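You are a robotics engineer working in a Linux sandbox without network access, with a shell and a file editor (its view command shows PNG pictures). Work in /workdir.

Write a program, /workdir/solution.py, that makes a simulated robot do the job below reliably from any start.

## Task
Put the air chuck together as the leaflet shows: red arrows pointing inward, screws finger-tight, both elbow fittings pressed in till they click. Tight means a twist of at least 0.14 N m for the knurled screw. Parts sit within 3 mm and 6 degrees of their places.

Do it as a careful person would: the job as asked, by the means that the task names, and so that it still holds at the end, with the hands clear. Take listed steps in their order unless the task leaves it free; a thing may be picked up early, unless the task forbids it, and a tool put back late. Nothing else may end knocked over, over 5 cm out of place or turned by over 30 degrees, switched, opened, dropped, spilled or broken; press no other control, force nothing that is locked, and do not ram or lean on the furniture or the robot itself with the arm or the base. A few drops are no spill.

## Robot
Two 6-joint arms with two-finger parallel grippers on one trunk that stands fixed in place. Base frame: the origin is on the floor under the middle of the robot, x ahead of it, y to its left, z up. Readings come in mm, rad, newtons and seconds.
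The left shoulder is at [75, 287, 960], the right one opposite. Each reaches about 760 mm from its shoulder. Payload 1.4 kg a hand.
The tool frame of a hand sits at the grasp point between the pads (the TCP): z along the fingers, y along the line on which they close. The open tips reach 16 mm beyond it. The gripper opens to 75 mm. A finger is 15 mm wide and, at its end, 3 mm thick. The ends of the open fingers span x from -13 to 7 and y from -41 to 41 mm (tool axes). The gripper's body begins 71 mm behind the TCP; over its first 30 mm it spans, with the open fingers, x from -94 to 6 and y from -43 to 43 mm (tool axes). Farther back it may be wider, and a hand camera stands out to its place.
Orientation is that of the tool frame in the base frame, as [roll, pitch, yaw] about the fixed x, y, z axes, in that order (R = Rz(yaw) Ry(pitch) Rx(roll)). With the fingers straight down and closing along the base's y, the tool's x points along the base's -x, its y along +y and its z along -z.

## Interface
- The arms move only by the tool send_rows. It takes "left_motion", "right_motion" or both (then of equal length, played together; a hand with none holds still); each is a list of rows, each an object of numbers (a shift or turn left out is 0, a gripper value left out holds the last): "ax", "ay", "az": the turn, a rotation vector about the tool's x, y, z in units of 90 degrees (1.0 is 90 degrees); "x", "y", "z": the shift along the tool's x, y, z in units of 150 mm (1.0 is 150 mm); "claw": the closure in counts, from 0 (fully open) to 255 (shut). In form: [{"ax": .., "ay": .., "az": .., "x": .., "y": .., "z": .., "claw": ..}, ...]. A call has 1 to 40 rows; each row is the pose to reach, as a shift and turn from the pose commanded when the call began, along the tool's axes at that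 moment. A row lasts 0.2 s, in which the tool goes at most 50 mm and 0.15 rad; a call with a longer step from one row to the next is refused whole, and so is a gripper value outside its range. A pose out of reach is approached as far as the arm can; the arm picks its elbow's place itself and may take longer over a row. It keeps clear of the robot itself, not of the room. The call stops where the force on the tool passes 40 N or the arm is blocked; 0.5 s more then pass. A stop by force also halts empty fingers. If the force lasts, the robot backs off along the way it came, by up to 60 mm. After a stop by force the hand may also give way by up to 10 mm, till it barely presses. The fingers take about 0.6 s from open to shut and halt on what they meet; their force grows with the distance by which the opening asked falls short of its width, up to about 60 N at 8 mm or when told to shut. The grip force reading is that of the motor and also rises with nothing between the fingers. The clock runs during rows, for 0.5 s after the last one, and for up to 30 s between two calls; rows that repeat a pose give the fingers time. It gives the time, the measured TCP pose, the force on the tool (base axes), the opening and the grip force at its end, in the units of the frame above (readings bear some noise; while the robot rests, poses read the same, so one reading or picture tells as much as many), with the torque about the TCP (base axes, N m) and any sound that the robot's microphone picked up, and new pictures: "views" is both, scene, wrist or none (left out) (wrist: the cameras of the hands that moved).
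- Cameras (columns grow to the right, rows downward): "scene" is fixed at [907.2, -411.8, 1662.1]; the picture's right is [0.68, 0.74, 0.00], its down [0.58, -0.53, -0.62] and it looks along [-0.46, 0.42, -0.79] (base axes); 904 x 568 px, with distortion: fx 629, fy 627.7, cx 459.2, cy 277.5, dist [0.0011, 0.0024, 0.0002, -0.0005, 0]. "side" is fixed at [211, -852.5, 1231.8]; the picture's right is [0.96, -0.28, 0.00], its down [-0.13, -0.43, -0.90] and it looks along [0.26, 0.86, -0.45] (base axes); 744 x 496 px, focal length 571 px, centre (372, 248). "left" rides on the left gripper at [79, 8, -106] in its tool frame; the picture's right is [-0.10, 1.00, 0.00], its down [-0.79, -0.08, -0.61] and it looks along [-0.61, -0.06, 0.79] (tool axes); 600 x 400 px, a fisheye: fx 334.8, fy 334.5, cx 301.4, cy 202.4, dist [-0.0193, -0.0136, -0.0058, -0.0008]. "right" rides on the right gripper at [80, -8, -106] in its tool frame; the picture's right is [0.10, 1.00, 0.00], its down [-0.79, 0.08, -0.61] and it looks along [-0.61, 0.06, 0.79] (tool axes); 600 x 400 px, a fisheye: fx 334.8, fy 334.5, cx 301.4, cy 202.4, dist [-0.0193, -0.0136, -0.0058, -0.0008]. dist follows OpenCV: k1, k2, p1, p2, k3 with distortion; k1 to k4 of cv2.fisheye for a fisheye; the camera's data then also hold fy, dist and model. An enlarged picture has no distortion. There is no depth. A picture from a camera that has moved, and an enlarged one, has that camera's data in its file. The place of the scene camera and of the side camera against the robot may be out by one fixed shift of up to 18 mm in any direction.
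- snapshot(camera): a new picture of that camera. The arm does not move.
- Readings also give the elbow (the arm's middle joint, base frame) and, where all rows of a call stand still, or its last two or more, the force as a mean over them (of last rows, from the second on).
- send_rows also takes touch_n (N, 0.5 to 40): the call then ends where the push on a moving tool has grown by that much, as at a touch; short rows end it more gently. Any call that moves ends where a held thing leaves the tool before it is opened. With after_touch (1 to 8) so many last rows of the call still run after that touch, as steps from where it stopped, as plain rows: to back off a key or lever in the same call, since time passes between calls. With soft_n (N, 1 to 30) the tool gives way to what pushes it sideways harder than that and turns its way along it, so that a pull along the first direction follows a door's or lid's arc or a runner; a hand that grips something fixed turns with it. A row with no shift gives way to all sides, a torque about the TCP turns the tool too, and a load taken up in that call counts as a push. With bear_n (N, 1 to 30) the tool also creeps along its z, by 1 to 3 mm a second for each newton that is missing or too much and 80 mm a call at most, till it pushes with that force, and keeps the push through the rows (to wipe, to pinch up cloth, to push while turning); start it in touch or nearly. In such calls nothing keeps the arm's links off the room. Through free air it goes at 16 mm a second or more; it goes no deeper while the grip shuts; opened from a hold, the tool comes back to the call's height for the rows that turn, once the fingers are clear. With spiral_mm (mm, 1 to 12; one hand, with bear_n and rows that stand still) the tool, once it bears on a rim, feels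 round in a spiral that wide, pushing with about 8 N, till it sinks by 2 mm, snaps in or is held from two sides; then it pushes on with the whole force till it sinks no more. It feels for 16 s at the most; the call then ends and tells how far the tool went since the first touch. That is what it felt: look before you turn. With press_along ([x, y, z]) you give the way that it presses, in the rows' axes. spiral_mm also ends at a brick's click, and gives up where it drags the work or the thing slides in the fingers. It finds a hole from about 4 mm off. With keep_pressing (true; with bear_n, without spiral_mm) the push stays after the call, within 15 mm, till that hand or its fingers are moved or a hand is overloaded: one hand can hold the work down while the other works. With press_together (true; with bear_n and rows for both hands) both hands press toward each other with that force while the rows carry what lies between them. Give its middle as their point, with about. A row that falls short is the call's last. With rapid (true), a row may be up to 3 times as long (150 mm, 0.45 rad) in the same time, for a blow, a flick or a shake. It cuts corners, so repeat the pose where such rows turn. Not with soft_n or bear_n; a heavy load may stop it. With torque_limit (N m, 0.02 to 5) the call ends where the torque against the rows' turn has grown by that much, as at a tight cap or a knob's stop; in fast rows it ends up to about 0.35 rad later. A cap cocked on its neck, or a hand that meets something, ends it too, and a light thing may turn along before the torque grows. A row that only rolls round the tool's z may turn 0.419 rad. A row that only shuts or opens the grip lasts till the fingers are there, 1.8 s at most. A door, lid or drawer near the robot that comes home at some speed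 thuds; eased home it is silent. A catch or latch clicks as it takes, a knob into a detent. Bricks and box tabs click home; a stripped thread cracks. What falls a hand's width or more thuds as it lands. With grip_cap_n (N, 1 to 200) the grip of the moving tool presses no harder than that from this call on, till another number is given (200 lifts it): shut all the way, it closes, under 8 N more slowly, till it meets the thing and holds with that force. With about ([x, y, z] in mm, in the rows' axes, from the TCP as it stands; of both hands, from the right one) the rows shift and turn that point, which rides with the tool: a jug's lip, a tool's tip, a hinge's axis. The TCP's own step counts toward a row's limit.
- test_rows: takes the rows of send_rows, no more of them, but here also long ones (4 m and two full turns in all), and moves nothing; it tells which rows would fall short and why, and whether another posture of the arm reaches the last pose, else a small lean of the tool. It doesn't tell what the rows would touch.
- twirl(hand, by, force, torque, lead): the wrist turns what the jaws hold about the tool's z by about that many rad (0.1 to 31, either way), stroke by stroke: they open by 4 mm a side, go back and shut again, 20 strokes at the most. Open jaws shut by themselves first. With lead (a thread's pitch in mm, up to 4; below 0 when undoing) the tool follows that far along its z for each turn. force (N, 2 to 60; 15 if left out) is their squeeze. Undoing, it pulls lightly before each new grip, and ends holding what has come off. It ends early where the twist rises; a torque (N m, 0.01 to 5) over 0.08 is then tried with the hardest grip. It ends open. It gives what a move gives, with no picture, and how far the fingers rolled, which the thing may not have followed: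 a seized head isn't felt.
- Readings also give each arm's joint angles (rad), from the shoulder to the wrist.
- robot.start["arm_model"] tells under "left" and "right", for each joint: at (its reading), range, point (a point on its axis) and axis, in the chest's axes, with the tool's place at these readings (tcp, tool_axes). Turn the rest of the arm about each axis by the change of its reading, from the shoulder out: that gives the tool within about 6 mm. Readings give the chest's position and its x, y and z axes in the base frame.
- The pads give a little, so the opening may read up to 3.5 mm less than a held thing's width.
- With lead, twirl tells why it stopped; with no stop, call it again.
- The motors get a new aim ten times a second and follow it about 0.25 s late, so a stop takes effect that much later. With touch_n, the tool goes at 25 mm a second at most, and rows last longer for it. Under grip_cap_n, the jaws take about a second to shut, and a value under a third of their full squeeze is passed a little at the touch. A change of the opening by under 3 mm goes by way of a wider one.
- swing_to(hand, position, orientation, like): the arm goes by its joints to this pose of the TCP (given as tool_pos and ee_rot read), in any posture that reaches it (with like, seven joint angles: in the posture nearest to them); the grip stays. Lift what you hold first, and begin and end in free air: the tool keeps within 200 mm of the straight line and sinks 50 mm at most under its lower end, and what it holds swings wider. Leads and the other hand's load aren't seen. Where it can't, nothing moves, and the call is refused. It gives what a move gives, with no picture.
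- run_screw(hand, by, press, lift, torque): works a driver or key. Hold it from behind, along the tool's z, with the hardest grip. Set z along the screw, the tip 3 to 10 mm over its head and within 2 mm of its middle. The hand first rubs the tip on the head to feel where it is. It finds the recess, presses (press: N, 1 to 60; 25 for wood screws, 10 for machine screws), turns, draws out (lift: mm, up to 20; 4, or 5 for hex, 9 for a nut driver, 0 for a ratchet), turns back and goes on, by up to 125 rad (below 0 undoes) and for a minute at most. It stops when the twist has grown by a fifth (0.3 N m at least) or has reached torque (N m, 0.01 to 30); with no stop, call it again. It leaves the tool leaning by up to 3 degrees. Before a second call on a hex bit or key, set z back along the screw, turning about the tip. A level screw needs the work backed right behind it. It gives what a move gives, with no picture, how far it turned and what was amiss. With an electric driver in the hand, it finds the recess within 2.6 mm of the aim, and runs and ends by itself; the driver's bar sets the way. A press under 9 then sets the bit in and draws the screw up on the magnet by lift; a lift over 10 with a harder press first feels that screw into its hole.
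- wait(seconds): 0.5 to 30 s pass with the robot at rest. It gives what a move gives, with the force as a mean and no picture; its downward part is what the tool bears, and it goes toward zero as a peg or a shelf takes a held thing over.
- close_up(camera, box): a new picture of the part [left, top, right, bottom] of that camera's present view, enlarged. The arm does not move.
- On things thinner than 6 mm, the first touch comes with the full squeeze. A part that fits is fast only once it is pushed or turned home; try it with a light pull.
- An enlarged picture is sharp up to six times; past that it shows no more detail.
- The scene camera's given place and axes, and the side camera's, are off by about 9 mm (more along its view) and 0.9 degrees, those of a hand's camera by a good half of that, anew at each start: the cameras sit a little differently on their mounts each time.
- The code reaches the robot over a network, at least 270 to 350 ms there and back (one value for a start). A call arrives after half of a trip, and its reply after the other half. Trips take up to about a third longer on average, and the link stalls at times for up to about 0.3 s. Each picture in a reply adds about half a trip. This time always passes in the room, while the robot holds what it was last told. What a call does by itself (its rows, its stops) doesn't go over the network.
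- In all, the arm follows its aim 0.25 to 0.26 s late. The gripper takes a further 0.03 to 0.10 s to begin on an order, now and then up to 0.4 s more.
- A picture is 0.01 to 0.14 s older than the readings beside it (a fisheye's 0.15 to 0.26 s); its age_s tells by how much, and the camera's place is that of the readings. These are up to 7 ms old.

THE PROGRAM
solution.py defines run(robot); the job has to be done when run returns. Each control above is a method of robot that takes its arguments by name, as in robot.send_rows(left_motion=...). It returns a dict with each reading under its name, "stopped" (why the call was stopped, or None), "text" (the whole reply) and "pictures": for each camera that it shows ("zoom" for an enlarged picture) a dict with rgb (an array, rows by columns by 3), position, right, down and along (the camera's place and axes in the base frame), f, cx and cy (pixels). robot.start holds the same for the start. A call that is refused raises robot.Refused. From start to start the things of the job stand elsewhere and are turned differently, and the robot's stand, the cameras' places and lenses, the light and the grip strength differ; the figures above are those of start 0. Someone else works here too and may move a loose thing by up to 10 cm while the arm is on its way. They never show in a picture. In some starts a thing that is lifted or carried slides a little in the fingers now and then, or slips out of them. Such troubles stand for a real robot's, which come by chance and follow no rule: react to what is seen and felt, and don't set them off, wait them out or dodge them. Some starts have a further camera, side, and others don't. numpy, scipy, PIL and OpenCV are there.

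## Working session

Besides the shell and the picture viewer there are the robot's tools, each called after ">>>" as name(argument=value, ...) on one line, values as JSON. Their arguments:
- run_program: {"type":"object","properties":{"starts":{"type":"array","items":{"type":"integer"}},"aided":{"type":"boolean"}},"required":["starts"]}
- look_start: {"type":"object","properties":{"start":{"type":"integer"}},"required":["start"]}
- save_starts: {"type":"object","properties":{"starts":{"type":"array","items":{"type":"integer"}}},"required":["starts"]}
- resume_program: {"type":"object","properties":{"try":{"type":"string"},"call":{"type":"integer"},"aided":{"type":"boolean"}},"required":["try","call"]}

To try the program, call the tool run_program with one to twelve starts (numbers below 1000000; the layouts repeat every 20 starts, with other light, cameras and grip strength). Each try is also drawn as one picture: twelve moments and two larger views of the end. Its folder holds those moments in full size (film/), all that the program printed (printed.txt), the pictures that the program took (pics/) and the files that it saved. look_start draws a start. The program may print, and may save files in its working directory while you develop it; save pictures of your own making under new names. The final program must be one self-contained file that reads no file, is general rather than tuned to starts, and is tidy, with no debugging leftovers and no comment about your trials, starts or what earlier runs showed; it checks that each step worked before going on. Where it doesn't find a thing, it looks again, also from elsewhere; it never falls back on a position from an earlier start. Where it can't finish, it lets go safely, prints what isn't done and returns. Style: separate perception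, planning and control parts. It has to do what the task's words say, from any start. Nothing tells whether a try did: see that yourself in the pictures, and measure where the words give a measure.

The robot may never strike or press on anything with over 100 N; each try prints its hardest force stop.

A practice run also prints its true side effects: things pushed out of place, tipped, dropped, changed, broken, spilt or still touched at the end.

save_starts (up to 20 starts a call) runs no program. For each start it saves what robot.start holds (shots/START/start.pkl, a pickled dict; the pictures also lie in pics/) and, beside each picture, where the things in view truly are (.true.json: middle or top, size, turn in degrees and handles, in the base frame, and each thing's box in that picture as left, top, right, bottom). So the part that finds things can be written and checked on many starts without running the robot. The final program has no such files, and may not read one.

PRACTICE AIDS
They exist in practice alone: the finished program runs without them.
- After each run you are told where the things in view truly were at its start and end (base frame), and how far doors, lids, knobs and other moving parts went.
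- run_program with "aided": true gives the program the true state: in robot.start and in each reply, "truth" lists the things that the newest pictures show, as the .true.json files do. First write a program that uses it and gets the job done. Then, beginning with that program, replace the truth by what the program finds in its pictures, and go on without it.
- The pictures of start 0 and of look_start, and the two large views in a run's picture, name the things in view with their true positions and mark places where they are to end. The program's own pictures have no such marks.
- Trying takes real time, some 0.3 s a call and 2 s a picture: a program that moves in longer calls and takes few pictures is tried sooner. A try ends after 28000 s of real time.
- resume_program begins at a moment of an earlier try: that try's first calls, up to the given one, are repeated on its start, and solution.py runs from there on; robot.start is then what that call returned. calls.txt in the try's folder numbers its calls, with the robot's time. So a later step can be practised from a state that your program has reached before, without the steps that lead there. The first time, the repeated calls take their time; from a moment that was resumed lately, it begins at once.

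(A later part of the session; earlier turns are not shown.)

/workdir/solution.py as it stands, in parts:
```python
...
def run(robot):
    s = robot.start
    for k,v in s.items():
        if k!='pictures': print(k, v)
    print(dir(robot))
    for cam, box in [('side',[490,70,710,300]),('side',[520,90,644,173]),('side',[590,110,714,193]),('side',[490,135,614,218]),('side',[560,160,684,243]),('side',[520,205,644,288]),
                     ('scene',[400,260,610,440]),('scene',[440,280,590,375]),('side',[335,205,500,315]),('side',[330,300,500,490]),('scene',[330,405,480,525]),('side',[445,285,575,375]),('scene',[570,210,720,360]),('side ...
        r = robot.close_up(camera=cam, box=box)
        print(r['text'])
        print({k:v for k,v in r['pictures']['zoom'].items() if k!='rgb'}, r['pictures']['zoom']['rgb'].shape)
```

View /workdir/runs/002_start0/pics/001_zoom.png

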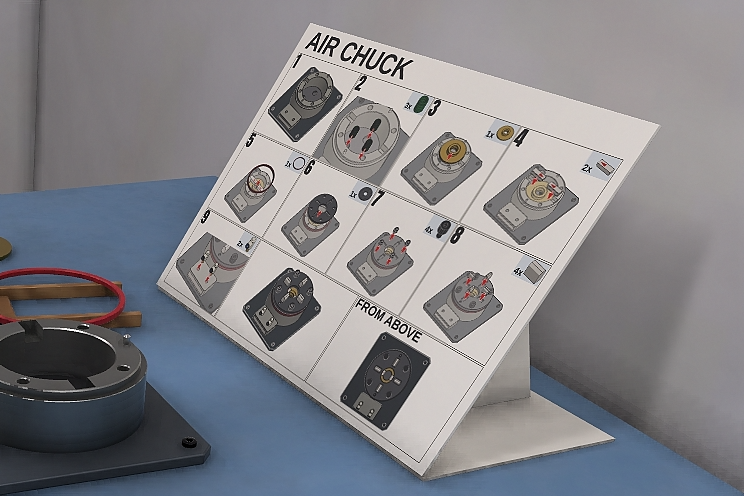

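View /workdir/runs/002_start0/pics/002_zoom.png

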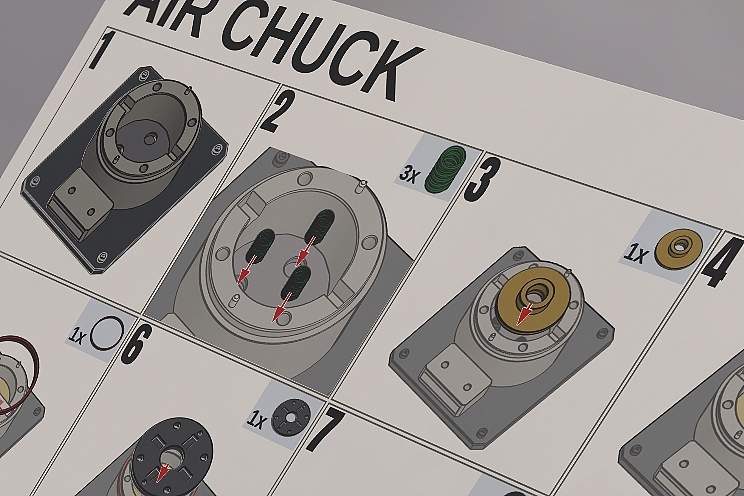

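View /workdir/runs/002_start0/pics/003_zoom.png

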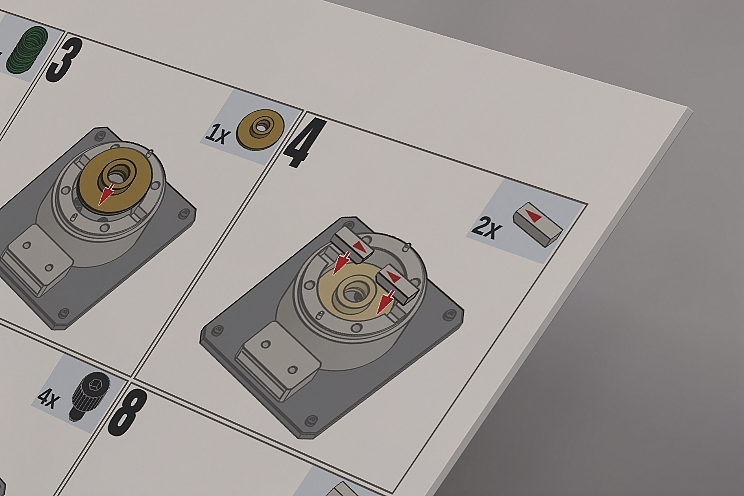

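View /workdir/runs/002_start0/pics/004_zoom.png

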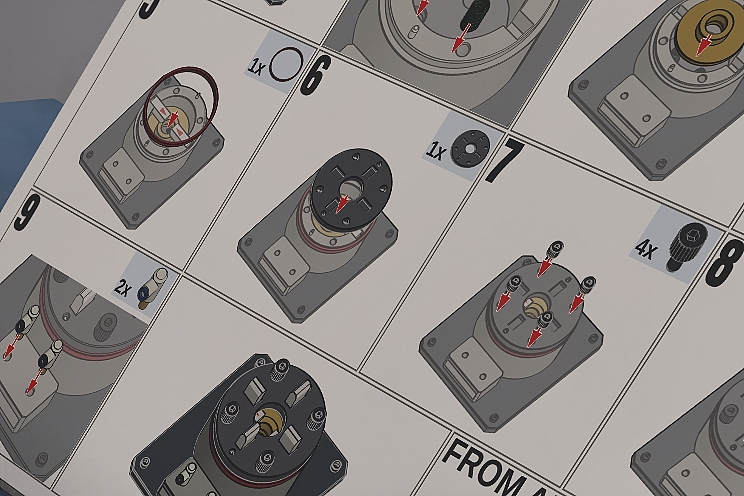

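View /workdir/runs/002_start0/pics/005_zoom.png

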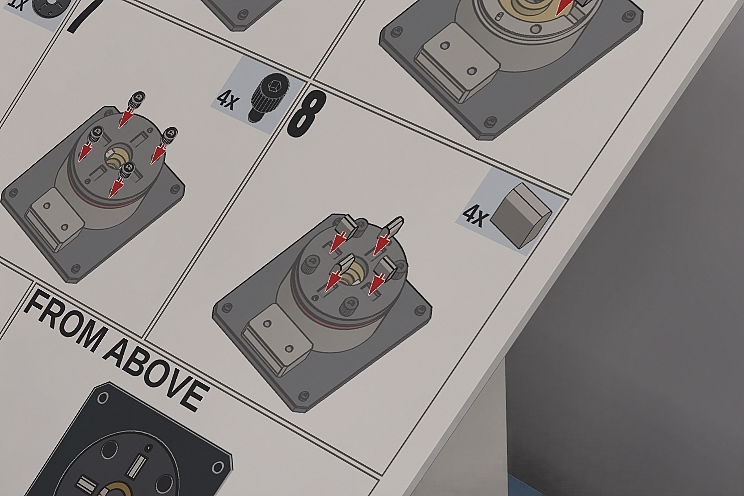

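View /workdir/runs/002_start0/pics/006_zoom.png

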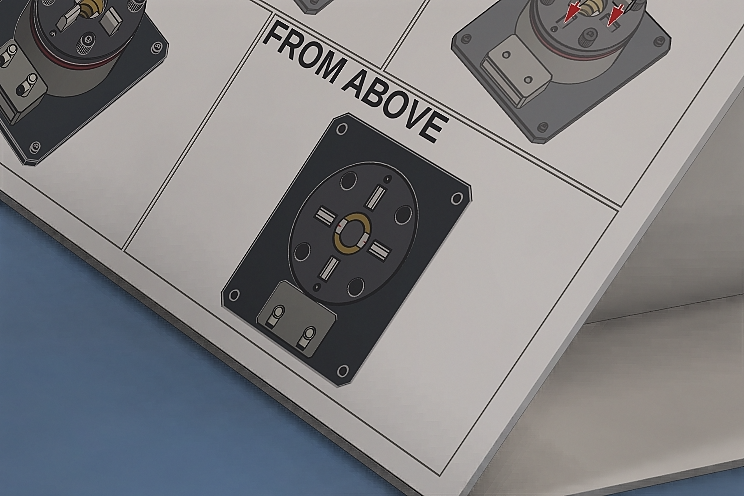

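View /workdir/runs/002_start0/pics/008_zoom.png

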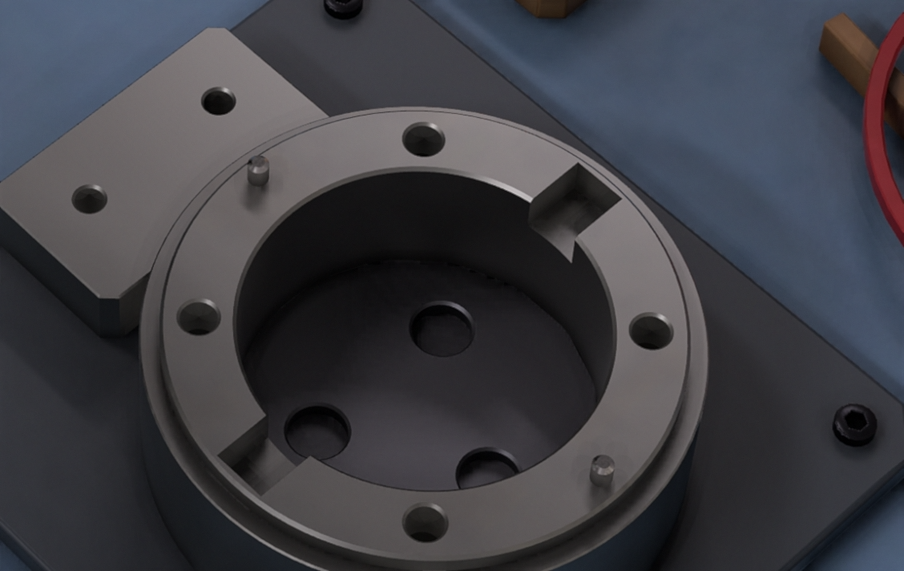

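View /workdir/runs/002_start0/pics/009_zoom.png

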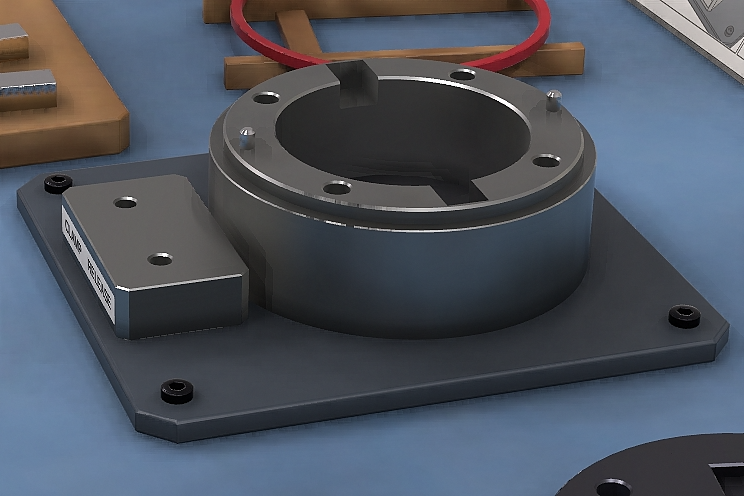

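View /workdir/runs/002_start0/pics/010_zoom.png

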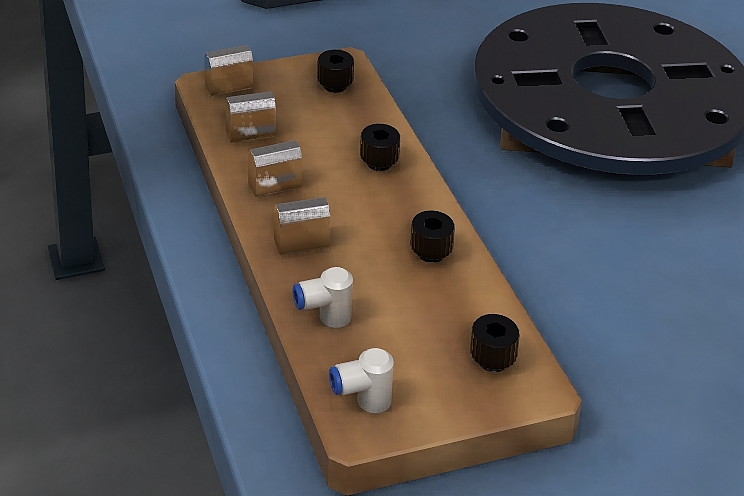

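View /workdir/runs/002_start0/pics/011_zoom.png

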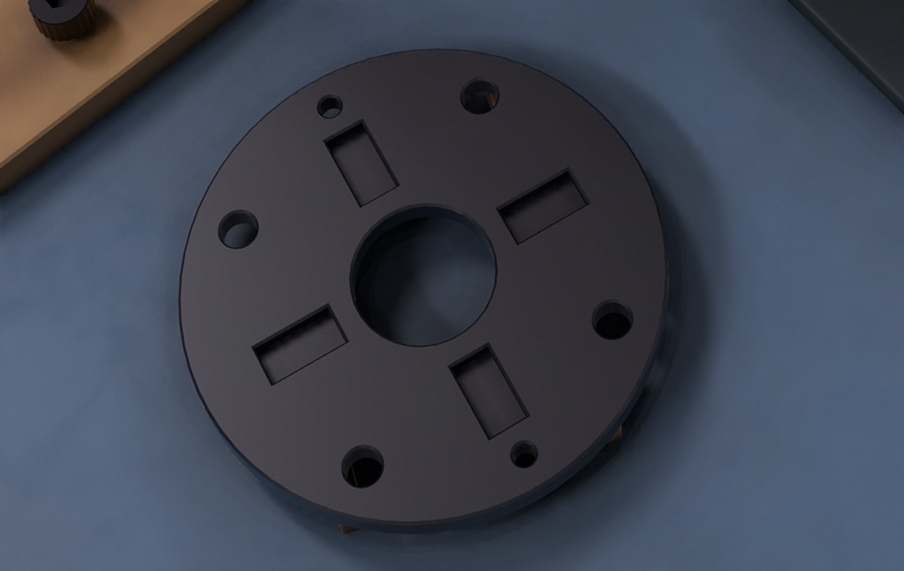

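View /workdir/runs/002_start0/pics/012_zoom.png

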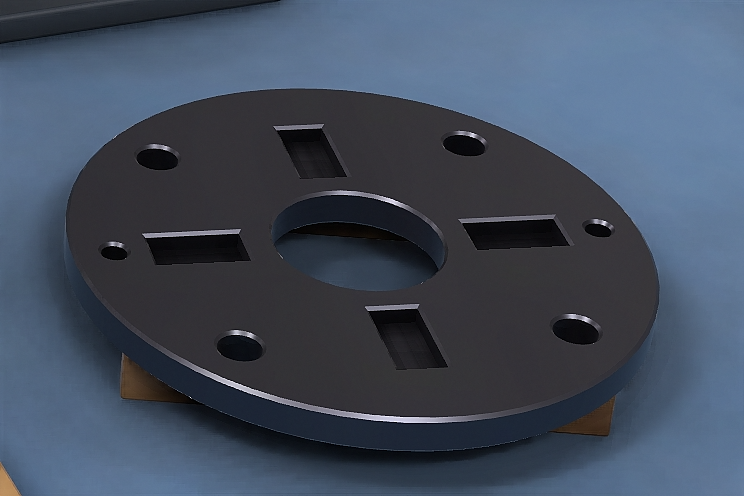

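View /workdir/runs/002_start0/pics/014_zoom.png

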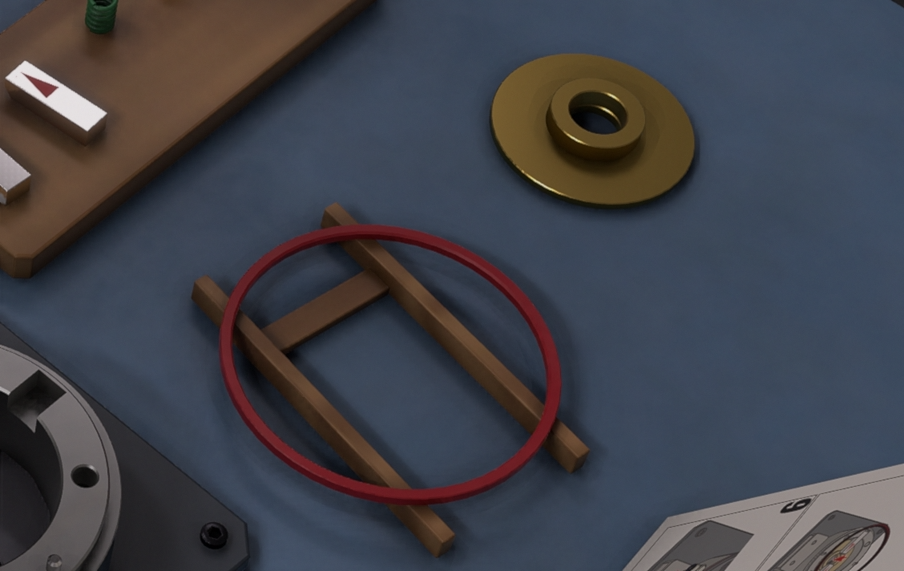

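View /workdir/runs/002_start0/pics/015_zoom.png

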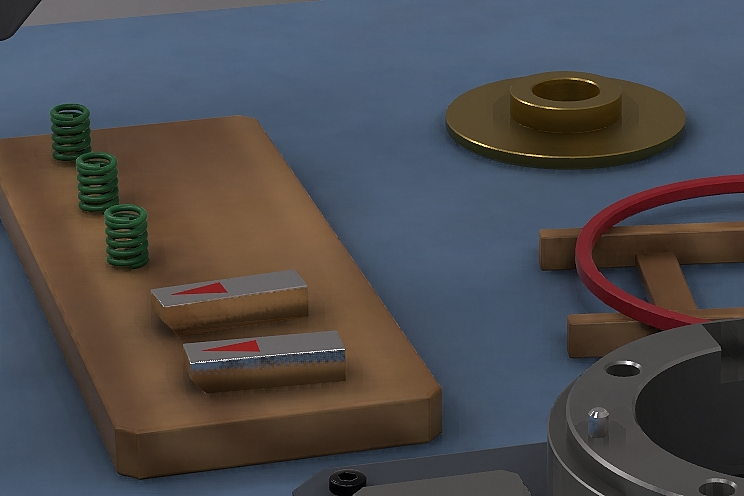

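View /workdir/runs/002_start0/pics/016_zoom.png

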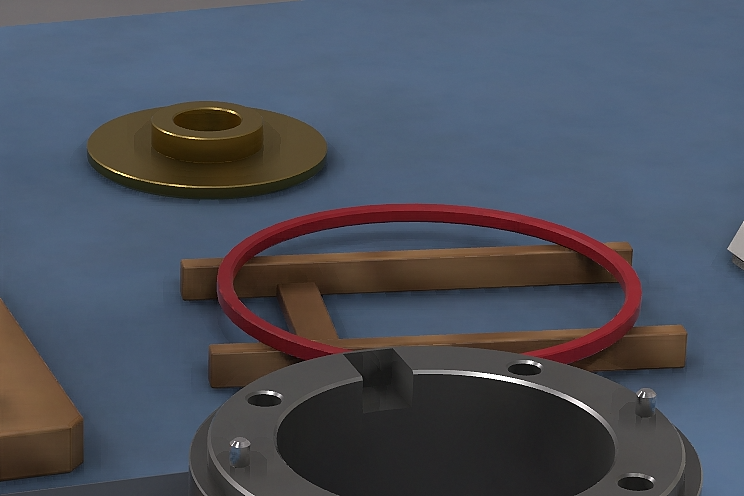

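View /workdir/runs/002_start0/film.png

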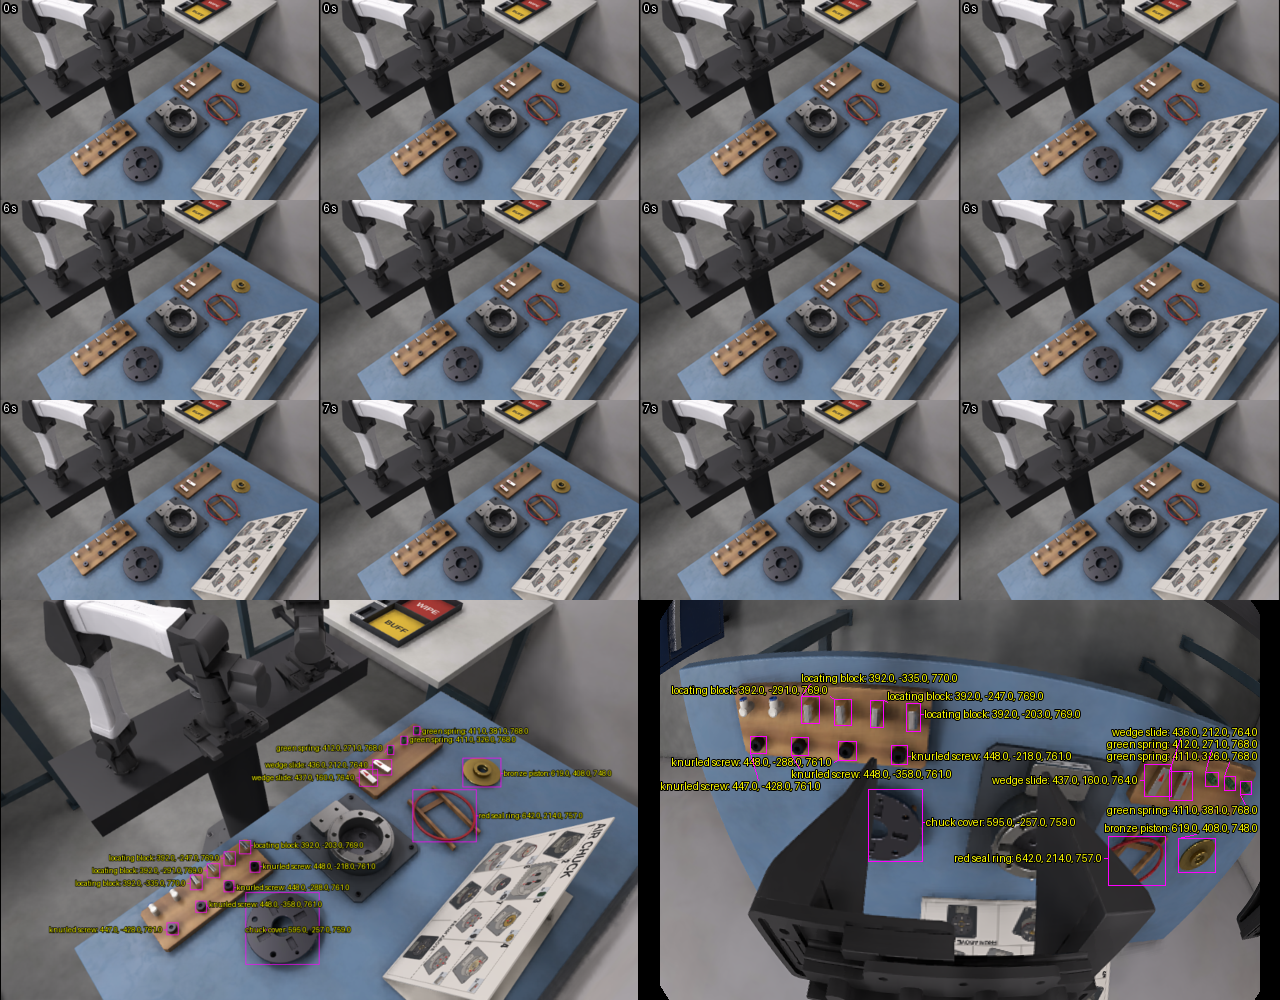

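```bash
cd /workdir; mkdir -p dev; cat > dev/mont.py <<'EOF'
import pickle, numpy as np, cv2, json
from PIL import Image
ims=[]
for i in range(20):
    s=pickle.load(open(f'shots/{i}/start.pkl','rb'))
    p=s['pictures']
    im=p['scene']['rgb'].copy()
    cv2.putText(im,str(i),(10,40),0,1.4,(255,255,0),3)
    ims.append(cv2.resize(im,(602,378),interpolation=cv2.INTER_AREA))
    print(i, list(p.keys()), p['scene']['position'], p['scene']['along'], p['scene']['f'], p['scene']['rgb'].shape, 'side', p['side']['position'] if 'side' in p else None, p['side']['f'] if 'side' in p else None, p['left']['f'], s['chest position'], s['left_tool_pos'], s['right_tool_pos'])
for k in range(2):
    sub=ims[k*10:(k+1)*10]+[ims[0]*0]*2
    Image.fromarray(np.vstack([np.hstack(sub[r*3:r*3+3]) for r in range(4)])).save(f'dev/m{k}.png')
for i in range(20):
    t=json.load(open(f'shots/{i}/pics/000_scene.true.json'))['things']
    print(i, ' | '.join(f"{x['name'].split()[-1][:4]} {x['centre'][0]:.0f},{x['centre'][1]:.0f},{x['centre'][2]:.0f} {x['yaw']:.0f}" for x in t))
EOF
python3 dev/mont.py
```

```text
0 ['scene', 'right', 'left', 'side'] [ 907.2 -411.8 1662.1] [-0.4564  0.4176 -0.7857] 629.0 (568, 904, 3) side [ 211.  -852.5 1231.8] 571.0 334.8 [0.0, -0.1, 960.1] [255.1, 95.4, 1013.3] [302.7, -152.4, 1019.4]
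1 ['scene', 'right', 'left', 'side'] [ 249.    17.5 1894.4] [ 0.1821 -0.0402 -0.9825] 682.1 (568, 904, 3) side [-475.3 -834.1 1378. ] 681.4 334.8 [0.0, -0.2, 960.2] [272.1, 451.2, 1012.4] [252.7, -472.4, 983.6]
2 ['scene', 'right', 'left', 'side'] [ 696.2 -520.7 1731.6] [-0.22    0.5097 -0.8317] 570.5 (568, 904, 3) side [ -26.1  813.8 1212.4] 668.9 334.8 [-0.1, -0.1, 960.0] [319.5, 103.8, 986.2] [263.2, -461.3, 1022.5]
3 ['scene', 'right', 'left', 'side'] [ 178.8  821.6 1416. ] [ 0.3079 -0.7377 -0.6009] 672.7 (568, 904, 3) side [ 675.4 -899.2 1313.6] 654.9 334.8 [-0.0, 0.0, 960.0] [245.3, 115.1, 1021.5] [258.2, -467.3, 1025.9]
4 ['scene', 'right', 'left', 'side'] [ 910.6 -512.2 1624.6] [-0.4309  0.499  -0.7519] 671.8 (568, 904, 3) side [  39.3  830.4 1106.9] 681.4 334.8 [0.2, -0.0, 960.1] [307.0, 138.7, 1014.7] [254.3, -476.5, 1021.3]
5 ['scene', 'right', 'left', 'side'] [ 824.7 -529.1 1626.9] [-0.384   0.528  -0.7575] 637.0 (568, 904, 3) side [ 192.6  924.5 1131.4] 675.3 334.8 [0.0, -0.0, 960.0] [302.6, 139.8, 985.9] [258.8, -465.3, 1005.1]
6 ['scene', 'right', 'left', 'side'] [   5.4 -953.7 1673.8] [ 0.3463  0.697  -0.6279] 770.1 (568, 904, 3) side [ -63.1  784.3 1231.1] 633.7 334.8 [0.0, -0.0, 960.0] [267.3, 459.1, 1025.2] [307.7, -129.8, 1007.3]
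7 ['scene', 'right', 'left', 'side'] [ 120.3  872.3 1201.6] [ 0.4427 -0.8188 -0.3655] 761.5 (568, 904, 3) side [  -54.9 -1194.4  1241.4] 681.4 334.8 [-0.0, -0.2, 959.8] [311.4, 118.8, 986.5] [257.8, -467.7, 1012.3]
8 ['scene', 'right', 'left', 'side'] [ -69.7 1020.5 1563.4] [ 0.4064 -0.7267 -0.5538] 770.1 (568, 904, 3) side [   63.2 -1118.6  1318.7] 681.4 334.8 [0.0, 0.0, 960.1] [301.7, 143.2, 1015.6] [303.2, -140.4, 985.9]
9 ['scene', 'right', 'left', 'side'] [ 865.2 -946.1 1735.4] [-0.333   0.6847 -0.6483] 770.1 (568, 904, 3) side [ 353.3  899.7 1233.7] 577.3 334.8 [-0.0, -0.0, 959.9] [264.7, 455.9, 982.5] [260.3, -470.2, 983.7]
10 ['scene', 'right', 'left', 'side'] [  35.3  728.4 1389.8] [ 0.5246 -0.6352 -0.5669] 717.3 (568, 904, 3) side [  -53.5 -1195.7  1118.9] 681.4 334.8 [-0.1, -0.2, 959.8] [301.5, 150.0, 1006.3] [265.1, -466.1, 988.8]
11 ['scene', 'right', 'left', 'side'] [ 908.2 -470.4 1658.4] [-0.4164  0.4854 -0.7688] 665.2 (568, 904, 3) side [  19.5  878.7 1132.8] 681.4 334.8 [0.1, -0.0, 960.0] [309.8, 124.8, 986.4] [263.6, -463.4, 982.8]
12 ['scene', 'right', 'left', 'side'] [ 560.5 -775.5 1557.9] [-0.0703  0.7134 -0.6972] 605.6 (568, 904, 3) side [ 131.4  891.4 1105.8] 645.4 334.8 [-0.0, -0.1, 959.9] [310.0, 123.6, 985.8] [256.2, -475.0, 982.9]
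13 ['scene', 'right', 'left', 'side'] [ 651.2 -685.  1548.9] [-0.2267  0.6618 -0.7146] 586.4 (568, 904, 3) side [ 200.4  892.7 1215.3] 646.1 334.8 [-0.1, 0.2, 960.2] [317.4, 108.7, 986.0] [310.3, -121.2, 985.3]
14 ['scene', 'right', 'left', 'side'] [ 868.  -650.9 1469.9] [-0.4129  0.6578 -0.6299] 680.1 (568, 904, 3) side [ 265.2  911.6 1195.6] 657.3 334.8 [-0.1, -0.1, 959.9] [303.5, 140.8, 985.2] [306.3, -131.5, 985.4]
15 ['scene', 'right', 'left', 'side'] [ 614.8 1158.9 1554.4] [-0.167  -0.8023 -0.5731] 770.1 (568, 904, 3) side [  73.6  880.8 1088.9] 681.4 334.8 [-0.0, 0.2, 959.9] [266.7, 459.3, 1028.3] [311.9, -119.1, 985.7]
16 ['scene', 'right', 'left', 'side'] [  42.8  484.8 1642.2] [ 0.3838 -0.4174 -0.8237] 664.0 (568, 904, 3) side [ 814.7  828.4 1284. ] 515.5 334.8 [-0.1, -0.1, 960.2] [300.3, 132.7, 986.1] [254.4, -475.0, 982.5]
17 ['scene', 'right', 'left', 'side'] [ 242.4  798.7 1468.4] [ 0.2614 -0.7056 -0.6587] 657.6 (568, 904, 3) side [  300.7 -1306.9  1168.6] 681.4 334.8 [0.1, 0.2, 959.8] [258.8, 81.7, 1024.4] [253.1, -473.2, 983.7]
18 ['scene', 'right', 'left', 'side'] [ 728.5 -939.3 1784.8] [-0.1897  0.6899 -0.6986] 770.1 (568, 904, 3) side [ 525.5  955.4 1074.3] 574.1 334.8 [0.1, 0.0, 959.9] [304.9, 134.3, 985.9] [301.2, -143.5, 1007.7]
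19 ['scene', 'right', 'left', 'side'] [ 615.6 -677.4 1617.6] [-0.1885  0.6185 -0.7628] 551.0 (568, 904, 3) side [ 269.8  934.6 1108.3] 662.6 334.8 [0.0, -0.1, 959.9] [314.4, 117.3, 985.9] [292.7, -154.8, 1015.9]
0 spri 411,381,768 -90 | spri 411,326,768 -90 | spri 412,271,768 -90 | pist 619,408,748 -96 | slid 436,212,764 4 | slid 437,160,764 -4 | ring 642,214,757 -100 | cove 595,-257,759 -101 | bloc 392,-203,769 3 | bloc 392,-247,769 -3 | bloc 392,-291,769 3 | bloc 392,-335,770 -3 | scre 448,-218,761 -90 | scre 448,-288,761 -90 | scre 448,-358,761 -90 | scre 447,-428,761 -90
1 spri 385,437,768 -84 | spri 391,383,768 -84 | spri 397,328,768 -84 | pist 587,424,748 -84 | slid 427,271,764 10 | slid 433,219,764 2 | ring 633,262,757 -93 | cove 606,-246,759 -91 | bloc 388,-222,769 11 | bloc 394,-266,769 5 | bloc 400,-310,769 11 | bloc 406,-353,770 5 | scre 446,-229,761 -82 | scre 455,-299,761 -82 | scre 465,-368,761 -82 | scre 475,-437,761 -82
2 spri 413,449,768 -86 | spri 416,394,768 -86 | spri 420,339,768 -86 | pist 640,416,748 -84 | slid 448,281,764 8 | slid 451,229,764 0 | ring 624,209,757 -103 | cove 633,-264,759 -79 | bloc 424,-179,769 -6 | bloc 416,-222,769 -12 | bloc 409,-265,769 -6 | bloc 402,-309,770 -12 | scre 476,-203,761 -99 | scre 465,-272,761 -99 | scre 453,-341,761 -99 | scre 442,-410,761 -99
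3 spri 382,425,768 -87 | spri 384,370,768 -87 | spri 387,315,768 -87 | pist 689,373,748 -81 | slid 414,257,764 7 | slid 416,205,764 -1 | ring 622,204,757 -101 | cove 638,-250,759 -76 | bloc 383,-186,769 11 | bloc 390,-229,769 5 | bloc 396,-273,769 11 | bloc 402,-317,770 5 | scre 441,-193,761 -82 | scre 451,-262,761 -82 | scre 461,-331,761 -82 | scre 471,-401,761 -82
4 spri 421,395,768 -97 | spri 414,340,768 -97 | spri 407,285,768 -97 | pist 613,404,748 -81 | slid 424,223,764 -3 | slid 417,171,764 -11 | ring 612,224,757 -97 | cove 615,-223,759 -84 | bloc 429,-195,769 3 | bloc 429,-239,769 -3 | bloc 429,-283,769 3 | bloc 429,-327,770 -3 | scre 485,-210,761 -90 | scre 485,-280,761 -90 | scre 485,-350,761 -90 | scre 485,-420,761 -90
5 spri 386,424,768 -90 | spri 385,369,768 -90 | spri 385,314,768 -90 | pist 553,417,748 -127 | slid 409,254,764 4 | slid 409,202,764 -4 | ring 609,217,757 -98 | cove 604,-233,759 -85 | bloc 393,-174,769 4 | bloc 394,-218,769 -2 | bloc 395,-262,769 4 | bloc 396,-306,770 -2 | scre 449,-188,761 -89 | scre 451,-258,761 -89 | scre 452,-328,761 -89 | scre 454,-398,761 -89
6 spri 427,385,768 -100 | spri 418,331,768 -100 | spri 408,276,768 -100 | pist 675,409,748 -86 | slid 422,213,764 -6 | slid 413,162,764 -14 | ring 637,213,757 -81 | cove 611,-258,759 -69 | bloc 386,-159,769 8 | bloc 390,-203,769 2 | bloc 394,-247,769 8 | bloc 397,-291,770 2 | scre 443,-170,761 -85 | scre 449,-239,761 -85 | scre 455,-309,761 -85 | scre 461,-379,761 -85
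7 spri 410,403,768 -90 | spri 410,348,768 -90 | spri 410,293,768 -90 | pist 674,404,748 -91 | slid 434,233,764 4 | slid 435,181,764 -4 | ring 630,245,757 -99 | cove 629,-220,759 -69 | bloc 407,-166,769 0 | bloc 405,-209,769 -6 | bloc 402,-253,769 0 | bloc 399,-297,770 -6 | scre 462,-184,761 -93 | scre 458,-254,761 -93 | scre 454,-324,761 -93 | scre 450,-393,761 -93
8 spri 391,423,768 -84 | spri 397,369,768 -84 | spri 403,314,768 -84 | pist 589,405,748 -58 | slid 434,257,764 10 | slid 440,205,764 2 | ring 623,211,757 -92 | cove 646,-252,759 -83 | bloc 377,-159,769 11 | bloc 383,-202,769 5 | bloc 390,-246,769 11 | bloc 396,-289,770 5 | scre 435,-165,761 -82 | scre 445,-235,761 -82 | scre 455,-304,761 -82 | scre 465,-373,761 -82
9 spri 403,388,768 -83 | spri 409,334,768 -83 | spri 416,279,768 -83 | pist 587,417,748 -94 | slid 447,222,764 11 | slid 453,170,764 3 | ring 653,227,757 -83 | cove 651,-244,759 -78 | bloc 397,-166,769 9 | bloc 402,-209,769 3 | bloc 406,-253,769 9 | bloc 411,-297,770 3 | scre 454,-175,761 -84 | scre 462,-244,761 -84 | scre 469,-314,761 -84 | scre 476,-384,761 -84
10 spri 402,401,768 -83 | spri 409,346,768 -83 | spri 416,292,768 -83 | pist 597,391,748 -118 | slid 447,235,764 11 | slid 454,184,764 3 | ring 624,209,757 -88 | cove 630,-225,759 -76 | bloc 397,-145,769 4 | bloc 397,-189,769 -2 | bloc 397,-233,769 4 | bloc 398,-277,770 -2 | scre 453,-159,761 -89 | scre 453,-229,761 -89 | scre 454,-299,761 -89 | scre 455,-369,761 -89
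11 spri 390,416,768 -84 | spri 396,361,768 -84 | spri 402,307,768 -84 | pist 638,426,748 -65 | slid 432,250,764 10 | slid 438,198,764 2 | ring 646,230,757 -98 | cove 633,-235,759 -91 | bloc 411,-154,769 -2 | bloc 407,-198,769 -8 | bloc 403,-242,769 -2 | bloc 400,-286,770 -8 | scre 466,-174,761 -95 | scre 460,-244,761 -95 | scre 453,-313,761 -95 | scre 447,-383,761 -95
12 spri 418,394,768 -98 | spri 410,340,768 -98 | spri 402,286,768 -98 | pist 687,386,748 -117 | slid 417,223,764 -4 | slid 410,171,764 -12 | ring 668,195,757 -97 | cove 605,-275,759 -98 | bloc 415,-184,769 -5 | bloc 408,-227,769 -11 | bloc 402,-271,769 -5 | bloc 396,-314,770 -11 | scre 468,-206,761 -98 | scre 458,-276,761 -98 | scre 448,-345,761 -98 | scre 438,-414,761 -98
13 spri 420,415,768 -96 | spri 414,361,768 -96 | spri 408,306,768 -96 | pist 628,386,748 -69 | slid 425,244,764 -2 | slid 419,192,764 -10 | ring 628,216,757 -87 | cove 627,-221,759 -78 | bloc 383,-182,769 9 | bloc 387,-226,769 3 | bloc 392,-269,769 9 | bloc 396,-313,770 3 | scre 440,-191,761 -84 | scre 447,-261,761 -84 | scre 454,-330,761 -84 | scre 461,-400,761 -84
14 spri 388,391,768 -88 | spri 389,336,768 -88 | spri 391,282,768 -88 | pist 640,403,748 -95 | slid 417,222,764 6 | slid 418,170,764 -2 | ring 598,235,757 -89 | cove 594,-254,759 -80 | bloc 382,-182,769 1 | bloc 380,-226,769 -5 | bloc 379,-270,769 1 | bloc 378,-314,770 -5 | scre 437,-198,761 -92 | scre 435,-268,761 -92 | scre 433,-338,761 -92 | scre 431,-408,761 -92
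15 spri 380,401,768 -90 | spri 381,346,768 -90 | spri 381,291,768 -90 | pist 621,396,748 -97 | slid 406,232,764 4 | slid 406,180,764 -4 | ring 569,233,757 -92 | cove 601,-244,759 -92 | bloc 403,-163,769 -2 | bloc 399,-207,769 -8 | bloc 395,-250,769 -2 | bloc 391,-294,770 -8 | scre 458,-183,761 -95 | scre 451,-253,761 -95 | scre 445,-322,761 -95 | scre 438,-392,761 -95
16 spri 428,410,768 -96 | spri 422,356,768 -96 | spri 416,301,768 -96 | pist 644,387,748 -65 | slid 434,239,764 -2 | slid 428,187,764 -10 | ring 628,203,757 -92 | cove 651,-253,759 -70 | bloc 426,-200,769 1 | bloc 424,-244,769 -5 | bloc 423,-288,769 1 | bloc 422,-332,770 -5 | scre 481,-216,761 -92 | scre 479,-286,761 -92 | scre 477,-356,761 -92 | scre 475,-426,761 -92
17 spri 401,432,768 -92 | spri 399,377,768 -92 | spri 397,322,768 -92 | pist 660,390,748 -59 | slid 419,261,764 2 | slid 417,209,764 -6 | ring 616,214,757 -90 | cove 644,-252,759 -70 | bloc 431,-216,769 0 | bloc 428,-260,769 -6 | bloc 426,-304,769 0 | bloc 423,-348,770 -6 | scre 486,-234,761 -93 | scre 482,-304,761 -93 | scre 478,-374,761 -93 | scre 473,-444,761 -93
18 spri 388,374,768 -79 | spri 398,320,768 -79 | spri 408,266,768 -79 | pist 637,396,748 -67 | slid 443,211,764 15 | slid 453,160,764 7 | ring 620,225,757 -90 | cove 619,-281,759 -107 | bloc 403,-192,769 4 | bloc 404,-236,769 -2 | bloc 405,-280,769 4 | bloc 406,-324,770 -2 | scre 459,-206,761 -89 | scre 461,-276,761 -89 | scre 462,-346,761 -89 | scre 463,-415,761 -89
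19 spri 416,428,768 -86 | spri 420,374,768 -86 | spri 424,319,768 -86 | pist 658,384,748 -103 | slid 452,261,764 8 | slid 455,209,764 0 | ring 641,221,757 -100 | cove 623,-247,759 -84 | bloc 412,-213,769 6 | bloc 414,-257,769 0 | bloc 416,-301,769 6 | bloc 418,-345,770 0 | scre 469,-225,761 -87 | scre 472,-295,761 -87 | scre 475,-365,761 -87 | scre 479,-435,761 -87
```

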